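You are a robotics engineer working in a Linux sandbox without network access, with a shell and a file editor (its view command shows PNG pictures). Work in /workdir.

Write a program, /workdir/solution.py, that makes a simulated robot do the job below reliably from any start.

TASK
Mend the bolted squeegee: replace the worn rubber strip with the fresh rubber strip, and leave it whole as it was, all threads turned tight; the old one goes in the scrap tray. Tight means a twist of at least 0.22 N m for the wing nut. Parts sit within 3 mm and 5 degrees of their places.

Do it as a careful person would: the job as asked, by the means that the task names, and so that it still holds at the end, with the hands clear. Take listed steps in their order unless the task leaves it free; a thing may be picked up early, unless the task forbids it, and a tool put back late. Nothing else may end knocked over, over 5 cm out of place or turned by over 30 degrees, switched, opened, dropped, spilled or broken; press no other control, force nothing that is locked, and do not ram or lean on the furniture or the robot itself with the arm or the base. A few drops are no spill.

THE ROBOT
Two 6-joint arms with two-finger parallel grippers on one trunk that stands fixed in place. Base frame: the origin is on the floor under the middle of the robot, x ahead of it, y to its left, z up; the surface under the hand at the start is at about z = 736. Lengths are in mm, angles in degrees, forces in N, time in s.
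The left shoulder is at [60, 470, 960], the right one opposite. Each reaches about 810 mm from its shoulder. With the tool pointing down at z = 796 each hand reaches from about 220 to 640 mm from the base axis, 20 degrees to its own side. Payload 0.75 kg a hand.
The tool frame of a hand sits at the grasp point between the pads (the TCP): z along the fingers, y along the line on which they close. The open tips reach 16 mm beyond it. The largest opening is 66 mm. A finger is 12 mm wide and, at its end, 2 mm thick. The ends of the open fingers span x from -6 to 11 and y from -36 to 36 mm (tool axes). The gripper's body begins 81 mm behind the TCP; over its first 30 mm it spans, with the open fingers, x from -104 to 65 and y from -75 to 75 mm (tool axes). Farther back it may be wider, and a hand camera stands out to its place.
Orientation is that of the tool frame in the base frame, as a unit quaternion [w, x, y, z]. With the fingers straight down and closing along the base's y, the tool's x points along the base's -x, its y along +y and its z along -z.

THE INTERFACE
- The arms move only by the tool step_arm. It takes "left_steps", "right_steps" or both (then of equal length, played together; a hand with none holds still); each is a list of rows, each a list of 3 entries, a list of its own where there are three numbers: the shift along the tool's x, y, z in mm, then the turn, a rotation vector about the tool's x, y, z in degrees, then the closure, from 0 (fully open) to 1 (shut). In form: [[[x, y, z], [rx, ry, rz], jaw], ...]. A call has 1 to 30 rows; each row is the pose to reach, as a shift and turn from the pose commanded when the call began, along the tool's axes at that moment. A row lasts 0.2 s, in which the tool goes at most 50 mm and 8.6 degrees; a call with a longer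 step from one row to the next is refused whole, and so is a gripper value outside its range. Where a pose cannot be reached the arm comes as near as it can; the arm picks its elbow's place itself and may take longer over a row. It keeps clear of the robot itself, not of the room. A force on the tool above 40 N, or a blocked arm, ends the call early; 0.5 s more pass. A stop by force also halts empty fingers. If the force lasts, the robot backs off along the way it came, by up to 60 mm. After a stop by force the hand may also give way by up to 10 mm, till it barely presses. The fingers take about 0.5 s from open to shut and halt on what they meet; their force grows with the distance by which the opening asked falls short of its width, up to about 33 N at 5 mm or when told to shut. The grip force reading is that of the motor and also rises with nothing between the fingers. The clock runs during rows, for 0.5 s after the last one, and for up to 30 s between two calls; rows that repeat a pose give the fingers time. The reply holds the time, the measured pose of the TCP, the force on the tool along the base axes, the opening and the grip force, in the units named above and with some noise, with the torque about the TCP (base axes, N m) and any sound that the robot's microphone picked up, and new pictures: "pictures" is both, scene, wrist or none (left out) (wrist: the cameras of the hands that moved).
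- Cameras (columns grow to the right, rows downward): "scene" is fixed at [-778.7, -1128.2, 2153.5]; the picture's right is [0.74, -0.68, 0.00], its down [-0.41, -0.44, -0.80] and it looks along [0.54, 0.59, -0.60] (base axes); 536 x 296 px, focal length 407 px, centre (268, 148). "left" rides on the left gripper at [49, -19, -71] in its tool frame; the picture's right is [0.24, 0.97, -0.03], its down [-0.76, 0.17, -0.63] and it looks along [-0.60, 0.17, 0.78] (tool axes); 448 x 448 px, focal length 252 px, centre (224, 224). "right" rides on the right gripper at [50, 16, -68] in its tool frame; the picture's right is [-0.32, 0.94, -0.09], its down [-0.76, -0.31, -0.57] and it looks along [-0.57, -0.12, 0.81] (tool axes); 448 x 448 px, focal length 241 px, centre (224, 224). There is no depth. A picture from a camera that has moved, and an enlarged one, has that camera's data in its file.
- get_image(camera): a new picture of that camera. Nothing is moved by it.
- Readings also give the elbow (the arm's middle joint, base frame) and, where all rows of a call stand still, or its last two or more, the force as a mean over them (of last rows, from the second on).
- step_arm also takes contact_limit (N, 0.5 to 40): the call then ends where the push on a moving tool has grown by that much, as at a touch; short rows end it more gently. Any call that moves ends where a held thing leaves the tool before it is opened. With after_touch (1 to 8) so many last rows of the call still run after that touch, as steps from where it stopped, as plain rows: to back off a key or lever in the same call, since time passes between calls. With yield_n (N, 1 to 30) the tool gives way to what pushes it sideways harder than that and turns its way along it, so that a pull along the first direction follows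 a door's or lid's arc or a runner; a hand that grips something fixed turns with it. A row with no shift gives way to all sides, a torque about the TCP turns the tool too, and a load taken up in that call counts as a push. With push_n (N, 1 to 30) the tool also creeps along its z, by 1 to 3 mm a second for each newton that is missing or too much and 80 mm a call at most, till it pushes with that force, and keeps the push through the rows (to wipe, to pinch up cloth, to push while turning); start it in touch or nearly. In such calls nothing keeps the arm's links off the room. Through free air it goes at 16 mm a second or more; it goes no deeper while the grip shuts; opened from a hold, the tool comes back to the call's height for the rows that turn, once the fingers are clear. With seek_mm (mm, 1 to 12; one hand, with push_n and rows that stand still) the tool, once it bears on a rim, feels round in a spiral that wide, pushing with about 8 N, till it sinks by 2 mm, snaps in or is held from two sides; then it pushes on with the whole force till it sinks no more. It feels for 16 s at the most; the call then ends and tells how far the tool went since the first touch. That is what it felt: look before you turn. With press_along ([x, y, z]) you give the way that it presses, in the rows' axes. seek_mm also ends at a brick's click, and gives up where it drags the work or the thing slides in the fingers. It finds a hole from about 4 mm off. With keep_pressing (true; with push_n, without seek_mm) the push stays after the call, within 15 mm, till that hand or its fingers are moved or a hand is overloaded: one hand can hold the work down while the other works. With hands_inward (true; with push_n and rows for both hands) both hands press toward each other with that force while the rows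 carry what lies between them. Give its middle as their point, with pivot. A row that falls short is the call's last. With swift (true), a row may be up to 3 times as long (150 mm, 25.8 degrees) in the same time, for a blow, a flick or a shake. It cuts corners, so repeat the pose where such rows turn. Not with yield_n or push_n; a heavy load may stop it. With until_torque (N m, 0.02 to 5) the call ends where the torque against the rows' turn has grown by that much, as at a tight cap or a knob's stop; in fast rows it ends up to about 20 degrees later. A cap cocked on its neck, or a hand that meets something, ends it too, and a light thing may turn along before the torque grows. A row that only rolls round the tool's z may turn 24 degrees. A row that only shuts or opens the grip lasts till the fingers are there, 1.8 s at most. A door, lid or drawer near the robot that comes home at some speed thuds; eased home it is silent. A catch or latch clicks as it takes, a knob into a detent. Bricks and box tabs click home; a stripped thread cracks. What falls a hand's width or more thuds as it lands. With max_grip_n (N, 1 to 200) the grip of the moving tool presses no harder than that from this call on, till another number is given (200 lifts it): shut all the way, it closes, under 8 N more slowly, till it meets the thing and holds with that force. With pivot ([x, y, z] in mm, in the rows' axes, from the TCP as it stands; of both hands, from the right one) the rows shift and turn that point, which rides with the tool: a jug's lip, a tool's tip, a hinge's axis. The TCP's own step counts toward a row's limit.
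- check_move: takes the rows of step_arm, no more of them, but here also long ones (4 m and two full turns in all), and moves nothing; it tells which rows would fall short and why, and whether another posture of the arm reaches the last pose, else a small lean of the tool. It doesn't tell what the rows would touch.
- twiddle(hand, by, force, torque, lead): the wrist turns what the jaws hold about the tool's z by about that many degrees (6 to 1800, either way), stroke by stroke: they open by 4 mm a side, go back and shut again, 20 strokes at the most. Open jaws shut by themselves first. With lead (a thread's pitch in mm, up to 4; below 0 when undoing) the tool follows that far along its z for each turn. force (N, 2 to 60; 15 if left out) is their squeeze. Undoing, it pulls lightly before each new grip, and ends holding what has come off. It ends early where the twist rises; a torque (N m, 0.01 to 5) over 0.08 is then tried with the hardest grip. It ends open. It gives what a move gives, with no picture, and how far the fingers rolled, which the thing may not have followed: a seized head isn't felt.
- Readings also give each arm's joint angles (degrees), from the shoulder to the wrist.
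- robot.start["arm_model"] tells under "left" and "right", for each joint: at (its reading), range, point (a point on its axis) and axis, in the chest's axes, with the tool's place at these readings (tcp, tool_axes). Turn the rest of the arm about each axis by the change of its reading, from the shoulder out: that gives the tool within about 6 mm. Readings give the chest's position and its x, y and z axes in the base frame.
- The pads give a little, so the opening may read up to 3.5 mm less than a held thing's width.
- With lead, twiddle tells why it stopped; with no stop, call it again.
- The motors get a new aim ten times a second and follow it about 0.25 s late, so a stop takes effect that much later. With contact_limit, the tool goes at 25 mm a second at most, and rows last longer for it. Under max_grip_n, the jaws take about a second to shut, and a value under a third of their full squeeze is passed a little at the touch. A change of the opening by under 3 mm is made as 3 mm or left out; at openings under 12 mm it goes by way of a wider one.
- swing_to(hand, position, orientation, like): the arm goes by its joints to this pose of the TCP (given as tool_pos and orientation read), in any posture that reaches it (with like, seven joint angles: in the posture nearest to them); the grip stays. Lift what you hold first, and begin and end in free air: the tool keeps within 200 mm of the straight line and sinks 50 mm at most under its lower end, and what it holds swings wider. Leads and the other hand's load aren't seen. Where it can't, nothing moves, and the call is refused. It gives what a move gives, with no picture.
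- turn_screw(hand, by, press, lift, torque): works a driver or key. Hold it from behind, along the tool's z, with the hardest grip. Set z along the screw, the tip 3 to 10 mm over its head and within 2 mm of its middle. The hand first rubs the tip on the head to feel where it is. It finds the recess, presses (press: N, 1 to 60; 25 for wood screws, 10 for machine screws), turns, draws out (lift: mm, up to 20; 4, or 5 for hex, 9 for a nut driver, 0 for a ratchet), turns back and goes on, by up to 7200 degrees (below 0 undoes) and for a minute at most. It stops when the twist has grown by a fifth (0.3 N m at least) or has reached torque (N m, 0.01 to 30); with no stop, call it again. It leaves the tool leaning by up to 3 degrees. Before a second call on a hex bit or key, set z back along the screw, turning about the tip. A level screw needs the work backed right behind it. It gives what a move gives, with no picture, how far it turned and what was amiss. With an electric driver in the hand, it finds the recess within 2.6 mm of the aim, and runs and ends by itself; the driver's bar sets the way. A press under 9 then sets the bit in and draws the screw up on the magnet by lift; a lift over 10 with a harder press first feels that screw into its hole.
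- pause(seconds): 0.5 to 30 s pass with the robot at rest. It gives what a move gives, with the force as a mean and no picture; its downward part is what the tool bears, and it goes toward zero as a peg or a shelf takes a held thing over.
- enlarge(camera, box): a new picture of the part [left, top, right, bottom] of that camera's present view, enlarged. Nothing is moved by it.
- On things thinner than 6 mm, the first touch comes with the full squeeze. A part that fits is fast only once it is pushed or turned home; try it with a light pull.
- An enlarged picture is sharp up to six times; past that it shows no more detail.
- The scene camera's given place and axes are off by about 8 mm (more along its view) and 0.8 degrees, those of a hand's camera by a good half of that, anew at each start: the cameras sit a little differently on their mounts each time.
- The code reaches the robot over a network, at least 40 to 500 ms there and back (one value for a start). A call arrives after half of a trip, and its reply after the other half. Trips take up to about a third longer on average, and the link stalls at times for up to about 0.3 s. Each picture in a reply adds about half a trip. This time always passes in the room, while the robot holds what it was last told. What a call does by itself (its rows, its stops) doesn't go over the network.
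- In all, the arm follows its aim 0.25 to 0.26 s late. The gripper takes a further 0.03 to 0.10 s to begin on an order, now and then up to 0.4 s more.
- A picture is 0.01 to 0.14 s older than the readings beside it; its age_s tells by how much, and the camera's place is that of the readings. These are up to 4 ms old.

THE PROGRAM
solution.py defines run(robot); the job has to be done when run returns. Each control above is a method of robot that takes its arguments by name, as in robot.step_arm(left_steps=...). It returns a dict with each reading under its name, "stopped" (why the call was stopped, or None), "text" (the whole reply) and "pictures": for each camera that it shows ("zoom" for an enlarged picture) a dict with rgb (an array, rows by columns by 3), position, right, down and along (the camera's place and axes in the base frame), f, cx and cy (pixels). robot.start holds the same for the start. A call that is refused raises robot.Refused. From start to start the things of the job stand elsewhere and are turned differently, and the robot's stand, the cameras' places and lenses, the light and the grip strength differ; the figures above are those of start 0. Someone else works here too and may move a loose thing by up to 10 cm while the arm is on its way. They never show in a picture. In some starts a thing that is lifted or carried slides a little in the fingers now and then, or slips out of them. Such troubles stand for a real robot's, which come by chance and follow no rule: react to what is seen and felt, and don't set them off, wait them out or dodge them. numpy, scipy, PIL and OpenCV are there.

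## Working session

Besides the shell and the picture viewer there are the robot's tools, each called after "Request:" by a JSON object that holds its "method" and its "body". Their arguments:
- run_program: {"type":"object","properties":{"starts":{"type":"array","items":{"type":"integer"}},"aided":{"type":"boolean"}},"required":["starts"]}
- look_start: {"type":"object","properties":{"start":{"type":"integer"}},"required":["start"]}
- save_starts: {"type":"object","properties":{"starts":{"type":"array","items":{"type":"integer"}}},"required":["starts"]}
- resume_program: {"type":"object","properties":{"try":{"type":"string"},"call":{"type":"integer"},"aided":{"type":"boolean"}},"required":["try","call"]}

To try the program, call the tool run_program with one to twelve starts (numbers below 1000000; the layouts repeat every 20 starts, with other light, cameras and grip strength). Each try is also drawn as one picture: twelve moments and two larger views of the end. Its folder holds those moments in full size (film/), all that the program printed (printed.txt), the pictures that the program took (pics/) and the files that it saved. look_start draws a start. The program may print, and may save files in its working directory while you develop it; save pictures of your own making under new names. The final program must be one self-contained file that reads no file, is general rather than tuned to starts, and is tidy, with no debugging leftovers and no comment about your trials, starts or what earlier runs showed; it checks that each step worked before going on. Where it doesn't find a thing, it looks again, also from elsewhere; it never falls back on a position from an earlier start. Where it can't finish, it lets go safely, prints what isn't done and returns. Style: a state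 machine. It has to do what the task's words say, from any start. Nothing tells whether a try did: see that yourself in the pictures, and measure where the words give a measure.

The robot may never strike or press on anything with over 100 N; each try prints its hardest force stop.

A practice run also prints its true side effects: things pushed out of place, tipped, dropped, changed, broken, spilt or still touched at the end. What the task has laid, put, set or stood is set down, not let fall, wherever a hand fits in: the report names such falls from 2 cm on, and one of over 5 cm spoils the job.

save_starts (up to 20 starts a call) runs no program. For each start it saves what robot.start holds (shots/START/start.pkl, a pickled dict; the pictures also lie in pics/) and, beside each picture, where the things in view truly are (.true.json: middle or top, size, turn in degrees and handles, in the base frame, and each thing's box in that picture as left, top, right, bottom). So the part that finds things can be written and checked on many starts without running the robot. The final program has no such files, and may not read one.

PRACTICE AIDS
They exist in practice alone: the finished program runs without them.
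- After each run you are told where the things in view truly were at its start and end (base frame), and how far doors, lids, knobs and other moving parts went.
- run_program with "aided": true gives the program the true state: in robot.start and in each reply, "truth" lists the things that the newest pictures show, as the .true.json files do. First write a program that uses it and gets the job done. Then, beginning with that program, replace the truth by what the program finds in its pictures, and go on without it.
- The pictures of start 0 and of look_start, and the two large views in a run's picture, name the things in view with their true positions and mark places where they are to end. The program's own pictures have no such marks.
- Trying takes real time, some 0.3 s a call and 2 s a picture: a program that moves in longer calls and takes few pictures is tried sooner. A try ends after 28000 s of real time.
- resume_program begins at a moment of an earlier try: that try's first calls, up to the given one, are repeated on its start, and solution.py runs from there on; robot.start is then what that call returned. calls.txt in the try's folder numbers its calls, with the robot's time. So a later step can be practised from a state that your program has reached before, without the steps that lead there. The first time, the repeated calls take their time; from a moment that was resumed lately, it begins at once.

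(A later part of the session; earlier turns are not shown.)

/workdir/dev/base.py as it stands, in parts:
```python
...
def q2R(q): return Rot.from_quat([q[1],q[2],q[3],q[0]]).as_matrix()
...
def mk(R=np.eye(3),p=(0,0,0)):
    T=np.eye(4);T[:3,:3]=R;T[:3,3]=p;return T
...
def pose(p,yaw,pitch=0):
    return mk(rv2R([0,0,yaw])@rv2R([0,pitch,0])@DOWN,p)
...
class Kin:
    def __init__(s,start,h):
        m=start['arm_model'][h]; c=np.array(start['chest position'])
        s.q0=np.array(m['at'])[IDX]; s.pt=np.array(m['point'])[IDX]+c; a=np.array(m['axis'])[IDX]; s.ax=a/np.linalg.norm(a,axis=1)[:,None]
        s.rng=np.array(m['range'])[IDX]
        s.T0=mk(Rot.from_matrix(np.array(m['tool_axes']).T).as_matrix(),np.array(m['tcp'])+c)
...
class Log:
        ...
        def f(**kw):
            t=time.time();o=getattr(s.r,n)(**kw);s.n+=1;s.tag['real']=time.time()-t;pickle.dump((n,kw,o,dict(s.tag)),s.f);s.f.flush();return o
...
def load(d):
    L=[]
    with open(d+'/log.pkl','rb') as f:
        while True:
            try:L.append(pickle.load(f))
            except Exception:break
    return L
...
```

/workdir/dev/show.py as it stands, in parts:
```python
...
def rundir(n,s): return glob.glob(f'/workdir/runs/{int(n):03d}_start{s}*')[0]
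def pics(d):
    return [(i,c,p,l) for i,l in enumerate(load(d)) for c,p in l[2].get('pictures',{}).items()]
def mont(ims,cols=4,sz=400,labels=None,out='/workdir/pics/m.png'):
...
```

View /workdir/pics/m.png

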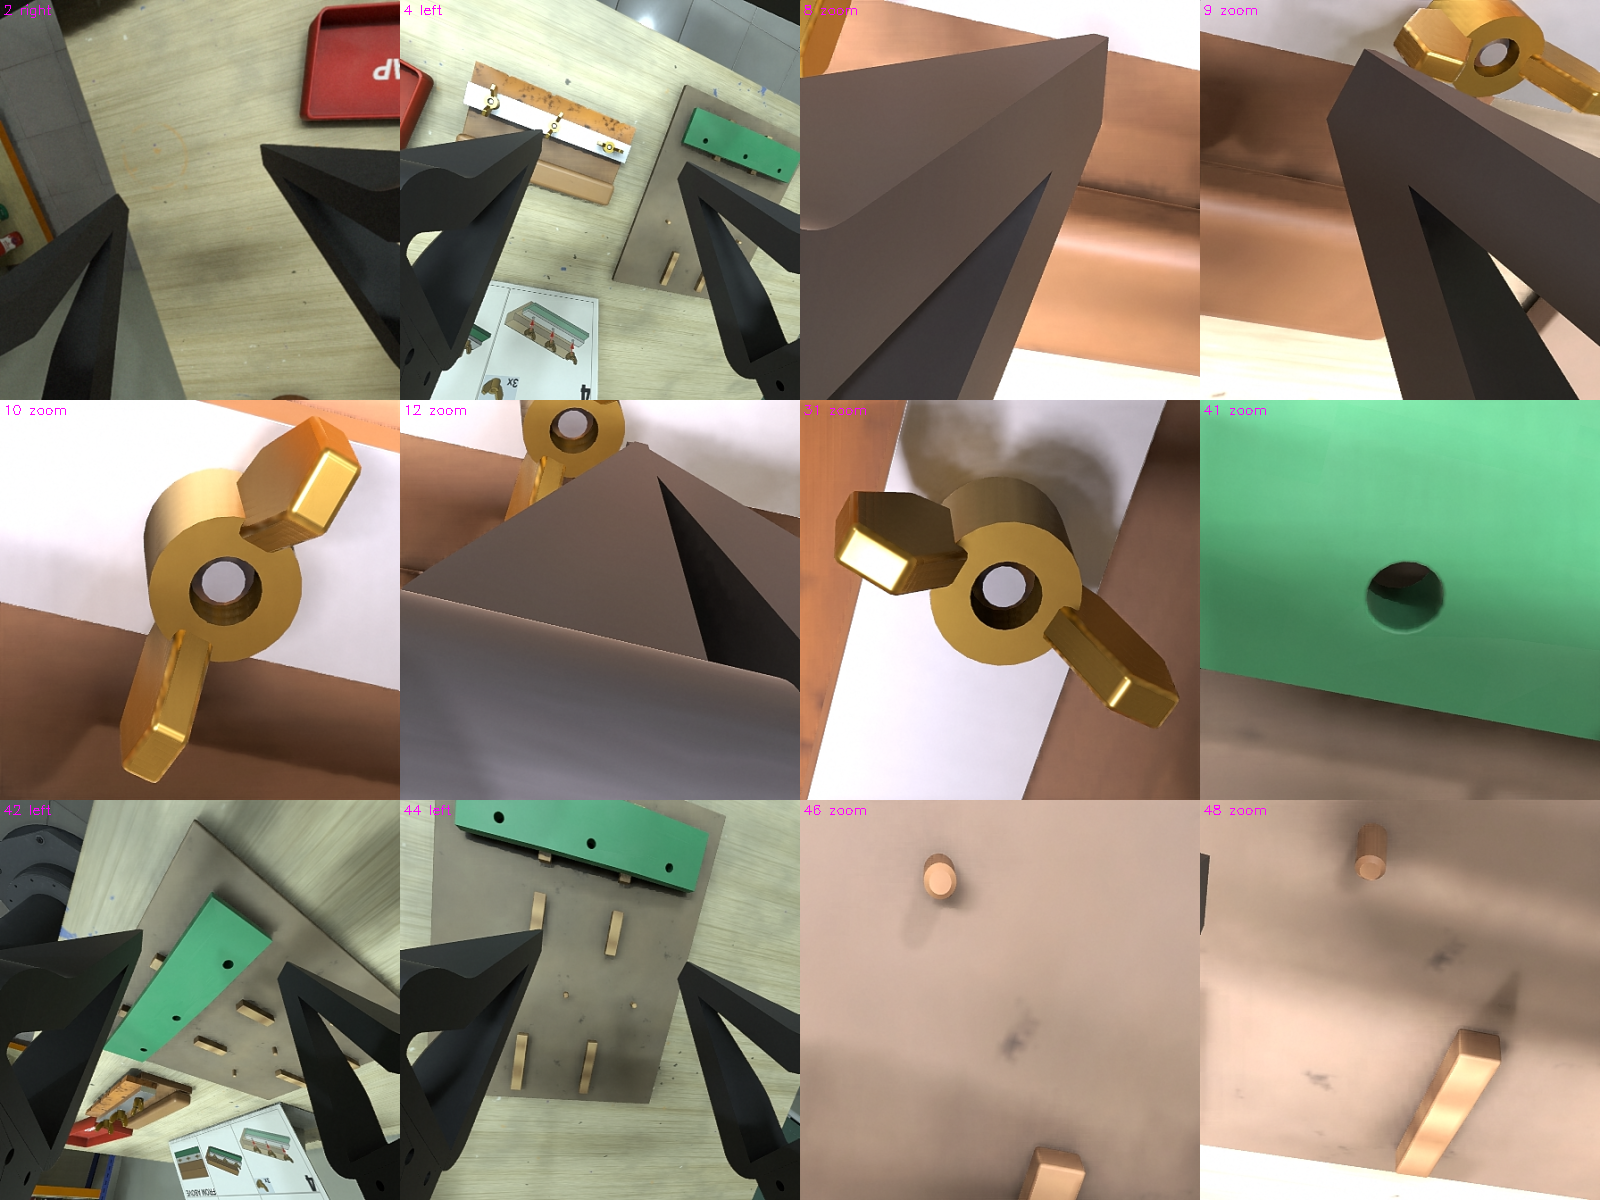

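```bash
cd /workdir; cat > dev/vis.py <<'E'
import numpy as np, cv2
from scipy.spatial import ConvexHull
from scipy.spatial.transform import Rotation
from scipy.ndimage import gaussian_filter1d
inv=np.linalg.inv
def rot(v): return Rotation.from_rotvec(v,degrees=True).as_matrix()
def rotvec(R): return Rotation.from_matrix(R[:3,:3]).as_rotvec(degrees=True)
def frame(p=(0,0,0),turn=(0,0,0)):
    T=np.eye(4);T[:3,:3]=rot(turn);T[:3,3]=p;return T
def apply(T,P): return np.asarray(P,float)@T[:3,:3].T+T[:3,3]
def unit(v): return v/np.maximum(np.linalg.norm(v,axis=-1,keepdims=True),1e-12)

TABLE,BOARD,WOOD,WORN,FRESH,STEEL,BRASS,RED,FINGER,HOLE,BLIND,REST=range(12)
COLOURS=np.array([(215,195,160),(140,120,95),(160,108,62),(235,140,45),(60,160,100),(195,195,198),(185,140,45),(170,40,35),(35,35,35),(30,30,30),(0,0,0),(200,160,110)],float)
def tint(rgb):
    r,g,b=np.moveaxis(np.log(np.asarray(rgb,np.float32)+12),-1,0)
    return np.stack([r-g,(r+g)/2-b,.25*(r+g+b)/3*2],-1)
TINTS=tint(COLOURS)

class Solid:
    def __init__(s,points,stuff,traced=True):
        points=np.asarray(points,float);hull=ConvexHull(points)
        s.stuff=stuff;s.traced=traced;s.points=points
        s.planes=hull.equations[np.unique(hull.equations.round(4)+0.,axis=0,return_index=True)[1]]
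        ends,sides=[],[]
        for i,(corners,others) in enumerate(zip(hull.simplices,hull.neighbors)):
            for k,j in enumerate(others):
                if j>i and hull.equations[i,:3]@hull.equations[j,:3]<.99999:
                    ends.append(points[np.delete(corners,k)]);sides.append(hull.equations[[i,j]])
        s.ends=np.array(ends);s.sides=np.array(sides);s.middle=points.mean(0);s.radius=np.linalg.norm(points-s.middle,axis=1).max()
    def outline(s,eye,angle):
        facing=s.sides@np.r_[eye,1]>0
        ends=s.ends[facing[:,0]!=facing[:,1]]
        if not len(ends): return np.zeros((0,3)),np.zeros((0,3))
        along=ends[:,1]-ends[:,0]
        a,b=unit(ends[:,0]-eye),unit(ends[:,1]-eye)
        span=np.linalg.norm(a-b,axis=1)/angle;total=np.r_[0,np.cumsum(span)]
        at=np.linspace(0,total[-1],max(int(total[-1]),14),endpoint=False)+.01
        k=np.clip(np.searchsorted(total,at)-1,0,len(span)-1)
        return ends[k,0]+along[k]*((at-total[k])/span[k])[:,None],unit(along[k])
    def hit(s,eye,rays):
        out=np.full(len(rays),np.inf);to=s.middle-eye
        close=to@to-(rays@to)**2<s.radius**2
        rate=rays[close]@s.planes[:,:3].T;rate[rate==0]=1e-12
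        t=-(s.planes@np.r_[eye,1])/rate
        enter=np.where(rate<0,t,-np.inf).max(1,initial=-np.inf);leave=np.where(rate>0,t,np.inf).min(1,initial=np.inf)
        out[close]=np.where((enter<leave)&(enter>0),enter,np.inf)
        return out
def block(x,y,z,stuff,r=0,**k):
    ball=[np.zeros(3)] if not r else unit(np.array([(i,j,l) for i in range(3) for j in range(3) for l in range(3) if max(i,j,l)==2],float))
    return Solid([np.array([x[i],y[j],z[l]])+(np.array([i,j,l])*2-1)*r*(b-1) for i in(0,1) for j in(0,1) for l in(0,1) for b in ball],stuff,**k)
def lathe(x,y,rings,stuff,**k):
    a=np.linspace(0,2*np.pi,24,endpoint=False)
    return Solid([(x+r*np.cos(t),y+r*np.sin(t),z) for r,z in rings for t in a],stuff,**k)

class View:
    def __init__(s,pic):
        s.rgb=pic['rgb'].astype(np.float32);s.f=pic['f'];s.c=np.array([pic['cx'],pic['cy']])-.5
        s.tint=tint(s.rgb);s.size=np.array(s.rgb.shape[1::-1])
        s.pose=np.eye(4);s.pose[:3,:3]=Rotation.from_matrix(np.array([pic['right'],pic['down'],pic['along']]).T).as_matrix();s.pose[:3,3]=pic['position']
    def pixel(s,P): return P[...,:2]/P[...,2:]*s.f+s.c
    def ray(s,px): return unit(np.concatenate([(px-s.c)/s.f,np.ones(px.shape[:-1]+(1,))],-1))
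def cast(bodies,rays,ground):
    depth=np.full(len(rays),1e6);stuff=np.full(len(rays),ground)
    for solids,T in bodies:
        eye=inv(T)[:3,3];local=rays@T[:3,:3]
        for so in solids:
            t=so.hit(eye,local);near=t<depth;depth[near]=t[near];stuff[near]=so.stuff
    return depth,stuff
def edges(view,solids,T,others,ground,gap,spacing=4):
    eye=inv(T)[:3,3];rows=[]
    for i,so in enumerate(solids):
        if so.traced:
            P,D=so.outline(eye,spacing/view.f)
            out=unit(np.cross(P-eye,D));out*=np.sign(((P-so.middle)*out).sum(1))[:,None]
            rows.append(np.c_[P,out,np.full(len(P),so.stuff),np.full(len(P),i)])
    rows=np.vstack(rows);C=apply(T,rows[:,:3]);px=view.pixel(C)
    ok=(C[:,2]>15)&(px>3).all(1)&(px<view.size-4).all(1)
    rows,C,px=rows[ok],C[ok],px[ok]
    n=unit((rows[:,3:6]@T[:3,:3].T)[:,:2]);N=len(px)
    depth,stuff=cast([(solids,T)]+others,view.ray(np.vstack([px-.3*n,px+1.0*n,px+gap*n,px-gap*n])),ground)
    stuff=stuff.reshape(4,N);own=rows[:,6].astype(int)
    ok=(stuff[0]==own)&(depth[:N]>np.linalg.norm(C,axis=1)-4)&(stuff[1]!=own)&(stuff!=BLIND).all(0)
    return rows[ok,:3],px[ok],n[ok],own[ok],stuff[1][ok],rows[ok,7].astype(int)
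def profiles(image,px,n,reach):
    k=np.arange(-reach,reach+1);t=n[:,::-1]*[1,-1];out=0
    for side in(-1.3,0,1.3):
        at=(px[:,None]+n[:,None]*k[None,:,None]+t[:,None]*side).astype(np.float32)
        out=out+cv2.remap(image,at[...,0],at[...,1],cv2.INTER_LINEAR,borderMode=cv2.BORDER_REPLICATE)
    return out/3
def match(view,px,n,inner,outer,reach):
    blur=max(.8,reach/5);pad=int(2*blur)+2;k=np.arange(-reach-pad,reach+pad+1)
    want=TINTS[outer]-TINTS[inner];want[inner==HOLE]=(0,0,.3);want[outer==HOLE]=(0,0,-.3)
    size=np.linalg.norm(want,axis=1)
    slope=gaussian_filter1d(profiles(view.tint,px,n,reach+pad),blur,axis=1,order=1)*2.5*np.hypot(blur,.8)
    score=(slope*unit(want)[:,None]).sum(2)
    score=np.maximum(score,0)**2/(np.linalg.norm(slope,axis=2)+1e-6)/size[:,None]
    best=np.argmax(np.sqrt(score)*np.exp(-.5*(k/reach)**2)*(abs(k)<=reach),axis=1);i=np.arange(len(px))
    weight=np.clip(score[i,best]/.3,0,1)*(abs(k[best])<reach)
    if reach<=4:
        score=np.linalg.norm(gaussian_filter1d(profiles(view.rgb,px,n,reach+pad),.8,axis=1,order=1),axis=2)
        best=np.argmax(score*(abs(k-k[best][:,None])<=1),axis=1).clip(1,len(k)-2)
    best=best.clip(1,len(k)-2)
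    a,b,c=score[i,best-1],score[i,best],score[i,best+1]
    return k[best]+np.clip((a-c)/np.minimum(2*(a-2*b+c),-1e-9),-.7,.7),weight
def nudge(T,d):
    return T@frame(d[:3],d[3:])
def fit(views,solids,T,spread,others=(),ground=TABLE,reaches=(16,10,6,4,3),detail=False):
    prior=T;W=np.diag(1/np.array(spread,float)**2)
    for reach in reaches:
        found=[]
        for v in views:
            P,px,n,inner,outer,ids=edges(v,solids,T,list(others),ground,min(reach,6))
            if len(P):
                off,w=match(v,px,n,inner,outer,reach);found.append((v,P,px+n*off[:,None],n,w,ids))
        if not found: return T,0,None
        tol=max(.6,reach/5)
        for _ in range(5):
            D=inv(prior)@T;H=W.copy();g=-W@np.r_[D[:3,3],rotvec(D)];good=[]
            for v,P,seen,n,w,ids in found:
                C=apply(T,P);e=((seen-v.pixel(C))*n).sum(1)
                G=np.c_[n,-(n*C[:,:2]).sum(1)/C[:,2]]*(v.f/C[:,2:])@T[:3,:3]
                J=np.c_[G,np.radians(np.cross(P,G))];u=w/(1+(e/tol)**2)**2/tol**2/6
                H+=J.T@(J*u[:,None]);g+=J.T@(u*e);good.append((w>.3)&(abs(e)<1.2))
            T=nudge(T,np.linalg.solve(H,g))
    return T,np.concatenate(good).mean(),(found if detail else np.sqrt(np.diag(inv(H))))
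def draw(view,bodies,ground=TABLE,k=2,col=(255,0,255)):
    im=cv2.resize(view.rgb.astype(np.uint8),None,fx=k,fy=k,interpolation=cv2.INTER_CUBIC)
    for i,(so,T) in enumerate(bodies):
        if not any(s.traced for s in so): continue
        P,px,n,a,b,ids=edges(view,so,T,bodies[:i]+bodies[i+1:],ground,3)
        for p in px: cv2.circle(im,tuple(np.round(((p+.5)*k-.5)*8).astype(int)),8,col,-1,cv2.LINE_AA,3)
    return im
E
cat > dev/t1.py <<'E'
from show import *
from vis import *
def squeegee(s):
    S=[block((-16,76),(-100,100),(0,12),WOOD,2),block((50,76),(-100,100),(12,32),WOOD,4),block((-36,12),(-100,100),(12,21),WORN),block((-12,12),(-100,100),(21,29),STEEL)]
    S+=[lathe(0,y,[(7,29),(7,41)],BRASS) for y in(-70,0,70)]
    return [Solid(x.points*s,x.stuff) for x in S]
ims=[]
for st in (0,3):
  P=pics(rundir(4,st));T={x['name']:x for x in P[0][3][2]['truth']}
  b=T['clamp bar'];s=b['size'][0]/200;W=frame(np.array(b['centre'])-[0,0,25*s],[0,0,b['yaw']+90]);M=squeegee(s)
  for i,c,p,l in P:
    if i in(6,30,34):
        v=View(p);T0=inv(v.pose)@W
        T1,q,sd=fit([v],M,T0,[10,10,5,4,4,4],reaches=(30,20,14,10,6,4,3));E=W@inv(T1);print(i,q,E[:3,3]-v.pose[:3,3],rotvec(E@inv(v.pose)))
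        ims.append(draw(v,[(M,T1)])[:640,130:770])
mont(ims,3,520)
E
cd dev; python3 t1.py
```

```text
6 0.628032345013477 [-6.15 -5.29  2.72] [ 1.07 -3.    1.15]
30 0.66 [-9.34 -0.88  5.05] [ 0.74 -3.35  1.53]
34 0.7337662337662337 [ 2.97 -3.17  6.43] [ 0.55 -0.98  0.91]
6 0.6025974025974026 [-6.87  0.88 -5.6 ] [ 0.66 -1.52 -0.39]
30 0.782608695652174 [-0.54  3.56 -3.07] [ 1.12 -0.14 -0.3 ]
34 0.7583081570996979 [-0.18 -0.98 -2.94] [ 0.22 -0.99 -0.24]
```

View /workdir/pics/m.png

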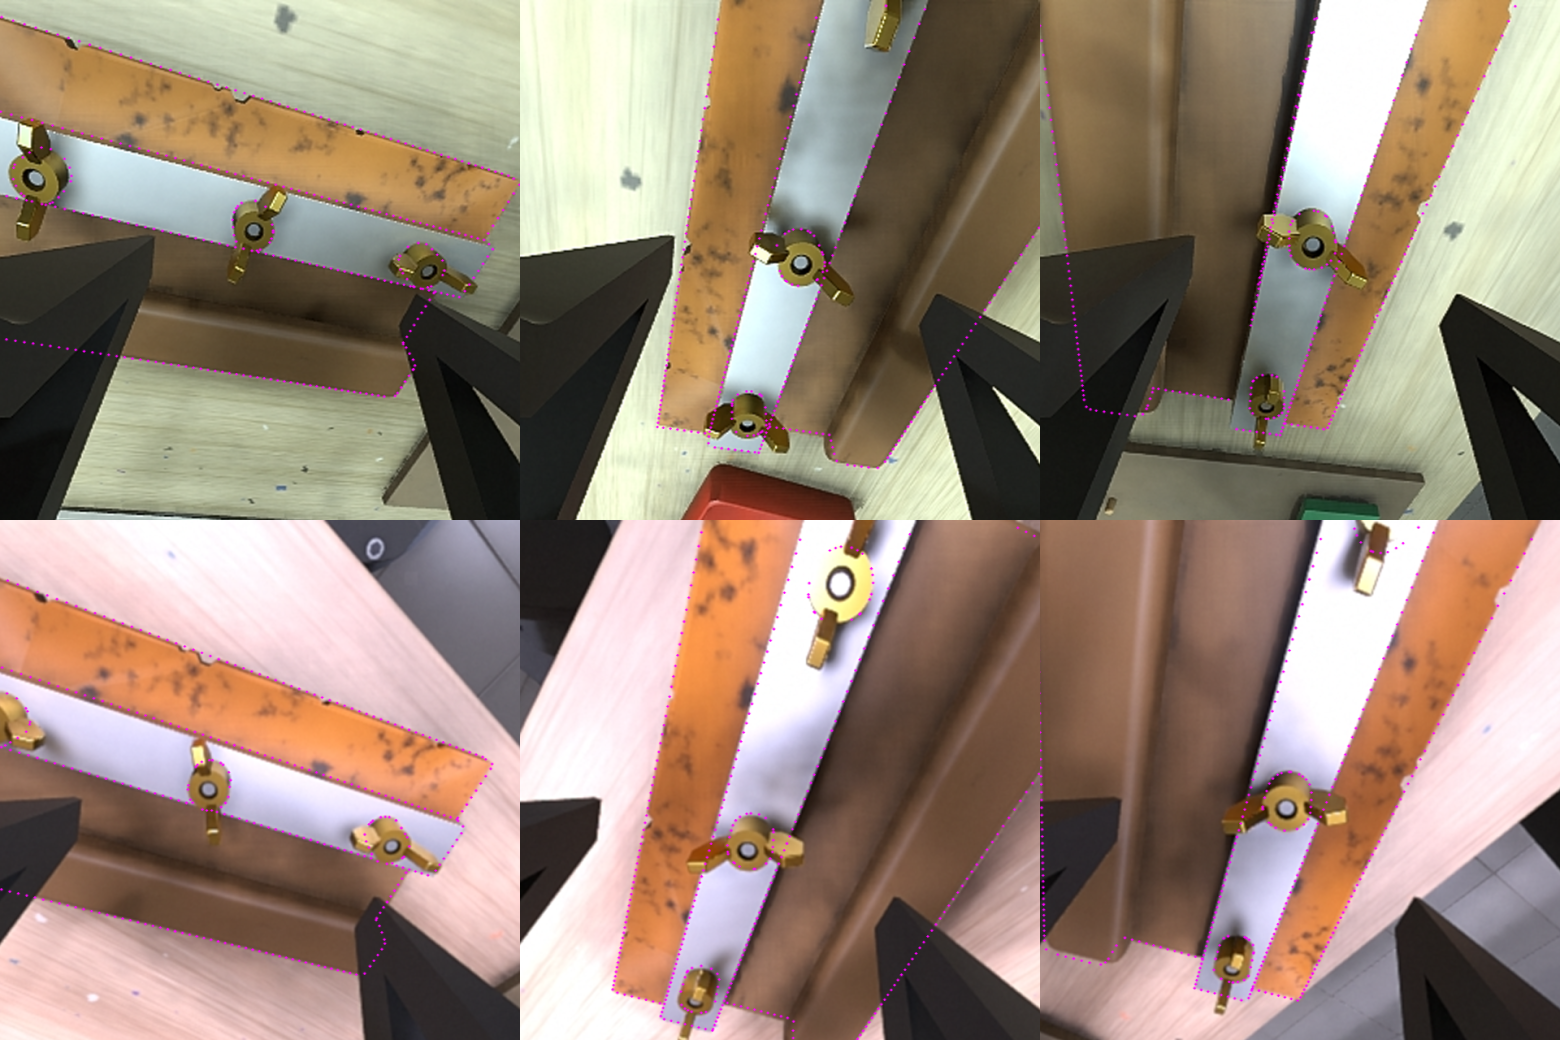

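```bash
cd /workdir/dev; cat > t2.py <<'E'
from show import *
from vis import *
ims=[];lab=[]
for st in range(20):
    d=pickle.load(open(f'../shots/{st}/start.pkl','rb'));out=[]
    for h in('left','right'):
        v=View(d['pictures'][h]);T=mk(q2R(d[h+'_orientation']),d[h+'_tool_pos']);X=inv(T)@v.pose
        out+=[X[:3,3].round(0),X[:3,2],round(v.f)]
        if st in(1,3,4,8,12,16):
            im=v.rgb.astype(np.uint8).copy();im=(255*(im/255.)**.6).astype(np.uint8)
            for y in(-33,33):
              for P in[(0,y,16),(0,y,0)]:
                cv2.circle(im,tuple(v.pixel(apply(inv(X),P)).astype(int)),2,(255,0,0),-1)
            ims.append(im);lab.append(f'{st} {h}')
    print(st,*out)
mont(ims,4,380,lab)
E
python3 t2.py
```

```text
0 [ 48. -19. -70.] [-0.6   0.18  0.78] 252 [ 51.  17. -65.] [-0.57 -0.12  0.81] 241
1 [ 55. -15. -68.] [-0.51  0.11  0.85] 214 [ 50.   8. -68.] [-0.65 -0.14  0.75] 240
2 [ 52. -16. -64.] [-0.53  0.08  0.84] 216 [ 52.  11. -64.] [-0.58 -0.11  0.81] 217
3 [ 49.  -8. -69.] [-0.53  0.16  0.84] 258 [ 53.  14. -66.] [-0.54 -0.13  0.83] 244
4 [ 50. -14. -71.] [-0.51  0.18  0.84] 229 [ 49.  12. -67.] [-0.6  -0.17  0.78] 253
5 [ 53. -19. -69.] [-0.57  0.14  0.81] 249 [ 49.  14. -68.] [-0.54 -0.17  0.82] 223
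6 [ 53. -20. -67.] [-0.56  0.12  0.82] 234 [ 50.  12. -62.] [-0.5  -0.18  0.84] 239
7 [ 44. -10. -64.] [-0.57  0.12  0.81] 214 [ 53.   9. -65.] [-0.57 -0.17  0.81] 261
8 [ 44. -20. -65.] [-0.63  0.1   0.77] 266 [ 46.  10. -64.] [-0.56 -0.11  0.82] 221
9 [ 54. -10. -69.] [-0.62  0.12  0.77] 219 [ 53.  17. -65.] [-0.52 -0.18  0.83] 225
10 [ 51. -11. -66.] [-0.6   0.17  0.78] 240 [ 56.  16. -68.] [-0.54 -0.09  0.84] 211
11 [ 53. -12. -70.] [-0.62  0.18  0.77] 252 [ 51.  19. -62.] [-0.63 -0.21  0.75] 224
12 [ 50. -13. -69.] [-0.55  0.09  0.83] 261 [ 50.  11. -64.] [-0.62 -0.16  0.77] 252
13 [ 52. -21. -66.] [-0.51  0.15  0.85] 241 [ 48.  13. -63.] [-0.56 -0.09  0.83] 212
14 [ 44. -15. -66.] [-0.61  0.21  0.76] 239 [ 49.  12. -65.] [-0.61 -0.2   0.76] 225
15 [ 54. -14. -67.] [-0.59  0.18  0.79] 225 [ 53.   9. -64.] [-0.53 -0.08  0.84] 212
16 [ 47.  -8. -68.] [-0.64  0.14  0.76] 230 [ 57.  13. -67.] [-0.61 -0.19  0.77] 244
17 [ 47. -15. -64.] [-0.56  0.2   0.8 ] 251 [ 49.  18. -67.] [-0.57 -0.1   0.81] 243
18 [ 47. -20. -64.] [-0.54  0.13  0.83] 234 [ 50.  19. -66.] [-0.53 -0.13  0.84] 258
19 [ 49.  -9. -69.] [-0.58  0.08  0.81] 237 [ 52.  19. -65.] [-0.58 -0.18  0.79] 261
```

View /workdir/pics/m.png

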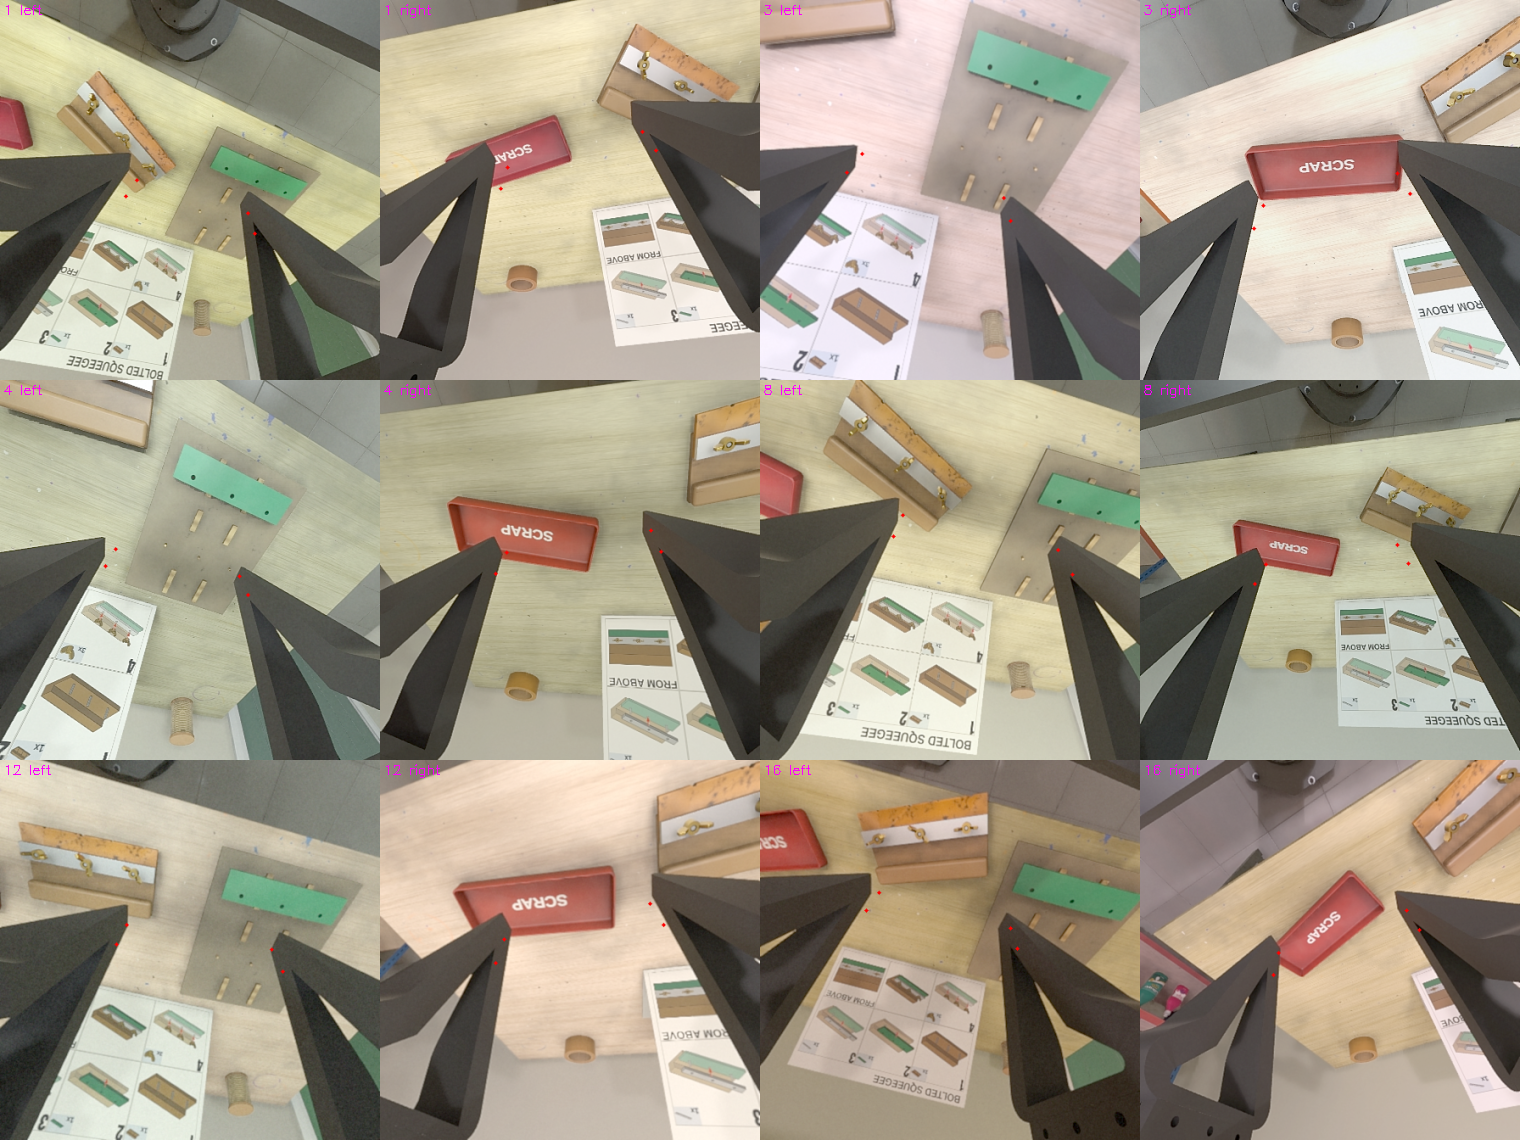

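```bash
cd /workdir/dev; cat > ba.py <<'E'
from show import *
from vis import *
def resid(solids,T,found):
    out=[];eye=inv(T)[:3,3]
    for v,P,seen,n,w,ids in found:
        rays=v.ray(seen)@T[:3,:3];e=np.zeros(len(P))
        for i in set(ids):
            so=solids[i];f=so.sides@np.r_[eye,1]>0;E=so.ends[f[:,0]!=f[:,1]]
            N=unit(np.cross(E[:,0]-eye,E[:,1]-eye));N*=-np.sign(N@(so.middle-eye))[:,None]
            k=ids==i;e[k]=(rays[k]@N.T).max(1)*v.f
        out.append(e*np.sqrt(w))
    return np.concatenate(out)
def bundle(build,par,free,obs,rounds=4,reaches=(8,5,3),tol=.6,psd=3):
    """obs: dicts with views,T,prior,spread,arg,others,ground,own(list of per-obs params)"""
    par=dict(par);p0=np.array([par[k] for k in free],float)
    for r in range(rounds):
        for o in obs:
            o['T'],o['q'],o['found']=fit(o['views'],build(par,o['arg']),o['T'],o.get('fs',o['spread']),o.get('others',()),o.get('ground',TABLE),reaches if r<rounds-1 else (4,3),detail=True)
            if r<rounds-2: _,_,o['found']=fit(o['views'],build(par,o['arg']),o['T'],[1e-3]*6,o.get('others',()),o.get('ground',TABLE),reaches[:1],detail=True)
        for it in range(3):
            cache={}
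            def B(k,a):
                if (k,a) not in cache:
                    q=dict(par)
                    if k: q[k]+=.02
                    cache[k,a]=build(q,a)
                return cache[k,a]
            n=len(free);H=np.zeros((n+6*len(obs),)*2);g=np.zeros(len(H));tot=[]
            H[:n,:n]+=np.eye(n)/psd**2;g[:n]-=(np.array([par[k] for k in free])-p0)/psd**2
            tl=tol*(3 if r<rounds-2 else 1)
            for j,o in enumerate(obs):
                S=B(None,o['arg']);e=resid(S,o['T'],o['found'])
                J=np.array([(resid(B(k,o['arg']),o['T'],o['found'])-e)/.02 for k in free]+[(resid(S,nudge(o['T'],d*.01),o['found'])-e)/.01 for d in np.eye(6)]).T
                u=1/(1+(e/tl)**2)**2/tl**2/6;ix=np.r_[:n,n+6*j:n+6*j+6]
                H[np.ix_(ix,ix)]+=J.T@(J*u[:,None]);g[ix]-=J.T@(u*e);tot.append(np.median(abs(e)))
                D=inv(o['prior'])@o['T'];W=1/np.array(o['spread'],float)**2
                H[ix[n:],ix[n:]]+=W;g[ix[n:]]-=W*np.r_[D[:3,3],rotvec(D)]
            d=np.linalg.solve(H,g)
            for k,x in zip(free,d):par[k]+=x
            for j,o in enumerate(obs):o['T']=nudge(o['T'],d[n+6*j:n+6*j+6])
    sd=np.sqrt(np.diag(inv(H)))
    print('med',np.mean(tot).round(3),'q',np.mean([o['q'] for o in obs]).round(2),' '.join(f'{k}={par[k]:.2f}({s:.2f})' for k,s in zip(free,sd)))
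    return par
E
cat > t3.py <<'E'
from ba import *
for st in (0,3):
  for i,c,p,l in pics(rundir(4,st)):
    if c=='left' and i in(0,4,7,30,34,42):
        X=inv(mk(q2R(l[2]['left_orientation']),l[2]['left_tool_pos']))@View(p).pose;print(st,i,X[:3,3],rotvec(X))
def build(p,gap):
    S=[]
    for sg,k in((-1,'a'),(1,'b')):
        pts=[]
        for z,n in((16,'t'),(-30,'r')):
            for x in('0','1'):
                pts+=[(p[k+n+x],sg*(gap/2+p['in'+n]),z),(p[k+n+x]+p['o'+n+x],sg*(gap/2+p[k+n+'w']),z)]
        S.append(Solid(pts,FINGER))
        S.append(block((-40,36),sorted((sg*(gap/2-3),sg*(gap/2+50))),(-60,-27),BLIND,traced=False))
    return S
par={k+n:v for k in'ab' for n,v in dict(t0=-4,t1=4,tw=1.5,r0=-16,r1=16,rw=18).items()};par.update(int=0,inr=0,ot0=0,ot1=0,or0=0,or1=0)
obs=[]
for st in range(20):
    d=pickle.load(open(f'../shots/{st}/start.pkl','rb'))
    for h in('left','right'):
        v=View(d['pictures'][h]);T=inv(v.pose)@mk(q2R(d[h+'_orientation']),d[h+'_tool_pos'])
        o=dict(views=[v],prior=T,spread=[3,3,3,.3,.3,.3],arg=66.)
        o['T']=fit([v],build(par,66),T,o['spread'],reaches=(40,30,20))[0];obs.append(o)
free=[k for k in par if k[0] in'ab']+['inr']
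par=bundle(build,par,free,obs,5,(25,15),psd=10,tol=2)
par=bundle(build,par,free,obs,4,psd=10)
D=np.array([np.r_[(inv(o['prior'])@o['T'])[:3,3],rotvec(inv(o['prior'])@o['T']),o['q']] for o in obs]);print(D.mean(0),D.std(0),D[:,6].round(2))
mont([draw(o['views'][0],[(build(par,66),o['T'])]) for o in obs[2:8]],3,520)
E
time python3 t3.py
```

```text
0 0 [ 48.17 -19.31 -70.3 ] [-34.12 -24.09  73.8 ]Traceback (most recent call last):
  File "/workdir/dev/t3.py", line 5, in <module>
    X=inv(mk(q2R(l[2]['left_orientation']),l[2]['left_tool_pos']))@View(p).pose;print(st,i,X[:3,3],rotvec(X))
                 ~~~~^^^^^^^^^^^^^^^^^^^^
KeyError: 'left_orientation'

real	0m0.338s
user	0m0.494s
sys	0m0.040s
```

View /workdir/pics/m.png

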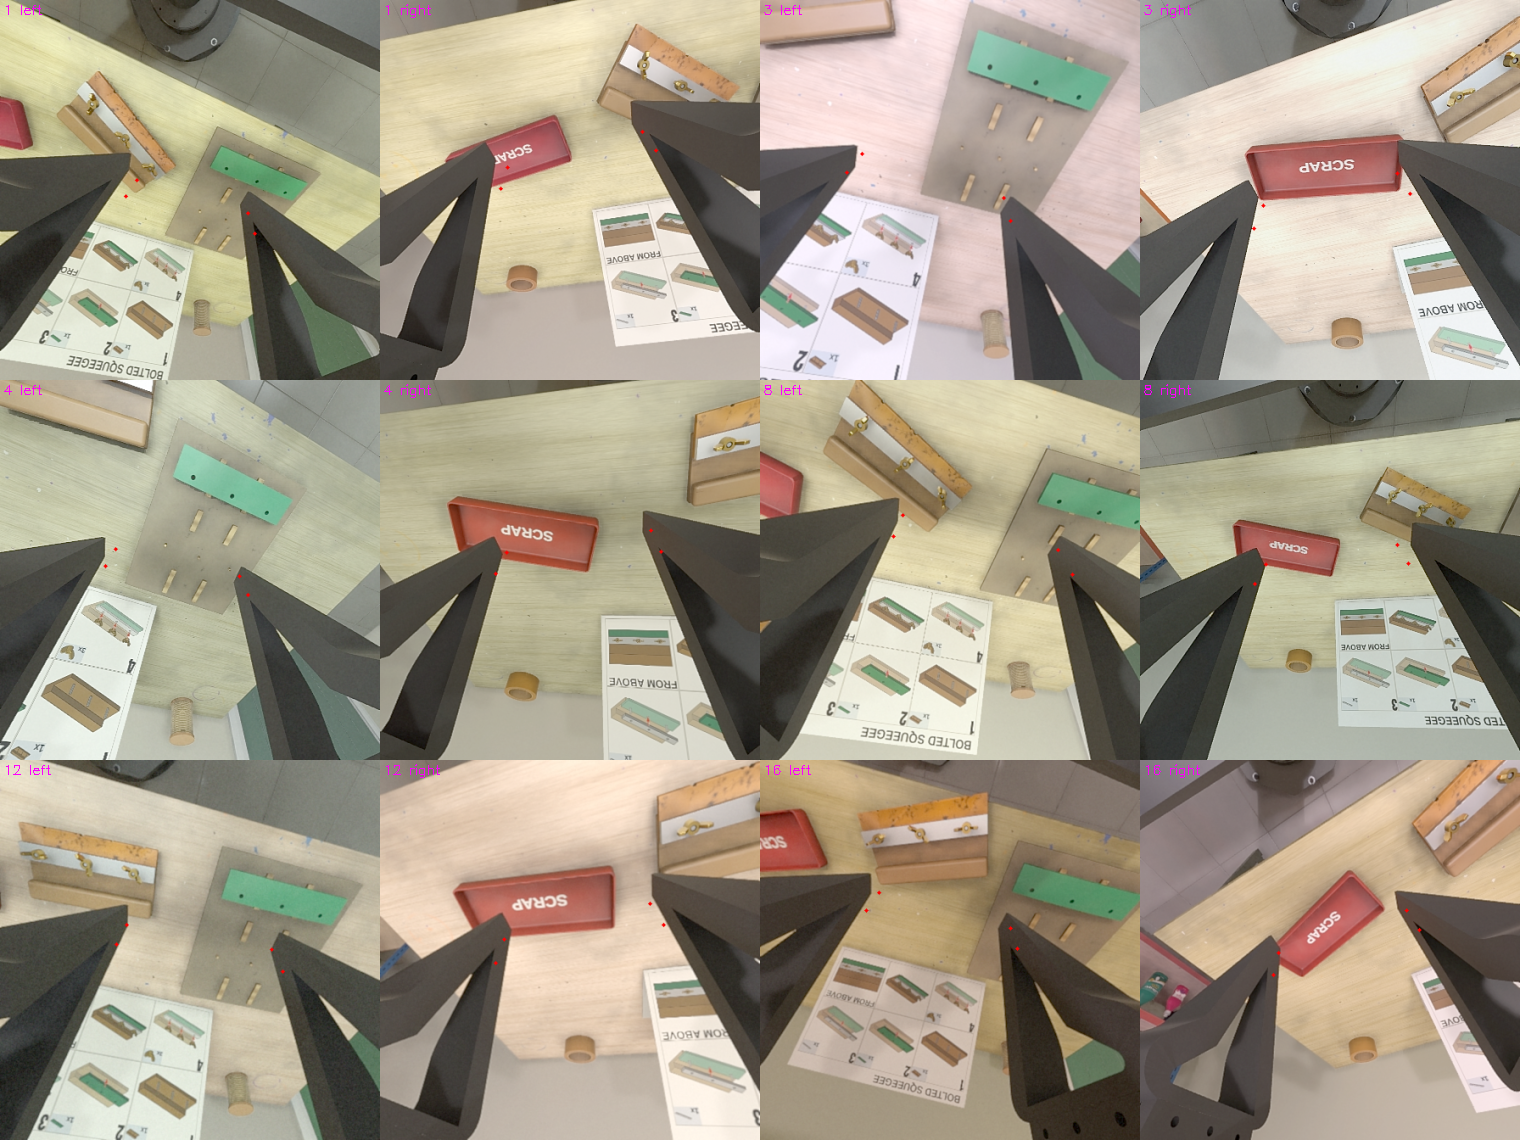

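```bash
cd /workdir/dev; sed -i 's/i in(0,4,7,30,34,42)/i in(0,7,30,34,42)/' t3.py; export OMP_NUM_THREADS=1; time python3 t3.py
```

```text
0 0 [ 48.17 -19.31 -70.3 ] [-34.12 -24.09  73.8 ]
0 7 [ 47.9  -19.48 -70.17] [-34.06 -24.18  73.78]
0 30 [ 47.98 -19.29 -70.48] [-34.06 -24.31  73.71]
0 34 [ 48.04 -19.25 -70.48] [-34.13 -24.2   73.83]
0 42 [ 47.87 -19.53 -70.28] [-34.   -24.26  73.74]
3 0 [ 49.27  -8.29 -68.56] [-27.84 -22.07  68.3 ]
3 7 [ 49.38  -8.56 -68.48] [-27.83 -22.02  68.26]
3 30 [ 49.32  -8.31 -68.37] [-27.8  -22.18  68.18]
3 34 [ 49.37  -8.36 -68.2 ] [-27.95 -22.1   68.31]
3 42 [ 49.55  -8.53 -68.33] [-27.9  -22.23  68.34]
med 0.232 q 0.86 at0=-0.88(0.74) at1=9.07(0.53) atw=-0.98(0.41) ar0=-18.48(1.62) ar1=18.30(1.74) arw=19.91(5.01) bt0=-1.11(0.70) bt1=8.65(0.66) btw=2.33(1.23) br0=-17.21(1.67) br1=18.23(1.91) brw=19.92(5.54) inr=4.25(0.83)
med 0.088 q 0.87 at0=-0.83(0.54) at1=9.08(0.48) atw=-0.91(0.29) ar0=-17.94(0.74) ar1=17.47(0.93) arw=22.80(2.40) bt0=-0.90(0.53) bt1=8.74(0.52) btw=1.97(0.45) br0=-16.59(0.83) br1=18.05(0.97) brw=21.35(2.48) inr=4.01(0.31)
[-0.01 -0.69  0.56  0.01 -0.   -0.01  0.87] [2.2  3.13 3.2  0.1  0.04 0.13 0.23] [1.   1.   1.   0.27 1.   0.96 1.   0.26 1.   1.   1.   0.4  0.72 0.99 1.   1.   1.   0.49 0.98 1.   0.5  1.   0.87 0.74 1.   0.97 1.   0.99 1.   1.   0.38 1.   1.   1.   1.   1.   1.   0.99 0.47
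 1.  ]
real	0m6.518s
user	0m6.312s
sys	0m0.216s
```

```bash
cd /workdir/dev; python3 - <<'E'
s=open('ba.py').read()
s=s.replace("""            if r<rounds-2: _,""","""            if 'tie' in o: o['T']=obs[o['tie']]['T'];_,o['q'],o['found']=fit(o['views'],build(par,o['arg']),o['T'],[1e-3]*6,o.get('others',()),o.get('ground',TABLE),(8,),detail=True)
            if r<rounds-2: _,""")
s=s.replace("ix=np.r_[:n,n+6*j:n+6*j+6]","jj=o.get('tie',j);ix=np.r_[:n,n+6*jj:n+6*jj+6];H[n+6*j:n+6*j+6,n+6*j:n+6*j+6]+=np.eye(6)*1e-6")
s=s.replace("o['T']=nudge(o['T'],d[n+6*j:n+6*j+6])","jj=o.get('tie',j);o['T']=nudge(o['T'],d[n+6*jj:n+6*jj+6])")
open('ba.py','w').write(s)
E
cat > t3.py <<'E'
from ba import *
def build(p,gap):
    S=[]
    for sg in(-1,1):
        pts=[]
        for z,n in((16,'t'),(-30,'r')):
            for x in('0','1'):
                pts+=[(p[n+x],sg*(gap/2+p['in'+n]),z),(p[n+x],sg*(gap/2+p[n+'w']),z)]
        S.append(Solid(pts,FINGER))
        S.append(block((-40,36),sorted((sg*(gap/2-3),sg*(gap/2+50))),(-60,-27),BLIND,traced=False))
    return S
par=dict(t0=-1,t1=9,tw=1.5,r0=-17,r1=18,rw=20,int=0,inr=3)
obs=[]
def init(v,T):
    R=[fit([v],build(par,66),T@frame([x,y,0]),[3,3,3,.3,.3,.3],reaches=(25,14,8,4,3)) for x in(-6,0,6) for y in(-5,5)]
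    return max(R,key=lambda r:r[1])[0]
for st in range(20):
    d=pickle.load(open(f'../shots/{st}/start.pkl','rb'))
    for h in('left','right'):
        v=View(d['pictures'][h]);T=inv(v.pose)@mk(q2R(d[h+'_orientation']),d[h+'_tool_pos'])
        o=dict(views=[v],prior=T,spread=[3,3,3,.3,.3,.3],arg=66.,T=init(v,T));obs.append(o);j=len(obs)-1
        if h=='left' and st in(0,2,3,5,6,7):
            P={i:(p,l) for i,c,p,l in pics(rundir(4,st))}
            o['views']+=[View(P[i][0]) for i in(8,9)]
            for ii in((11,12),(13,)):
                g=P[ii[0]][1][2]['left_finger_gap'];print(g,end=' ')
                obs.append(dict(views=[View(P[i][0]) for i in ii],prior=T,spread=[99]*6,arg=g,T=o['T'],tie=j))
free=list(par)
par=bundle(build,par,free,obs,5,(20,10),psd=5,tol=2)
par=bundle(build,par,free,obs,4,psd=5)
D=np.array([np.r_[(inv(o['prior'])@o['T'])[:3,3],rotvec(inv(o['prior'])@o['T']),o['q']] for o in obs if 'tie' not in o]);print(D.mean(0),D.std(0),D[:,6].round(2),[round(o['q'],2) for o in obs if 'tie' in o])
mont([draw(v,[(build(par,o['arg']),o['T'])]) for o in obs[0:3] for v in o['views']],3,440)
E
export OMP_NUM_THREADS=1; time python3 t3.py
```

```text
0.0 32.9 0.0 32.9 0.0 33.0 0.0 33.0 0.0 33.0 0.0 33.0 Traceback (most recent call last):
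  File "/workdir/dev/t3.py", line 29, in <module>
    par=bundle(build,par,free,obs,5,(20,10),psd=5,tol=2)
  File "/workdir/dev/ba.py", line 33, in bundle
    S=B(None,o['arg']);e=resid(S,o['T'],o['found'])
                         ~~~~~^^^^^^^^^^^^^^^^^^^^^
  File "/workdir/dev/ba.py", line 5, in resid
    for v,P,seen,n,w,ids in found:
                            ^^^^^
TypeError: 'NoneType' object is not iterable

real	0m4.009s
user	0m3.622s
sys	0m0.368s
```

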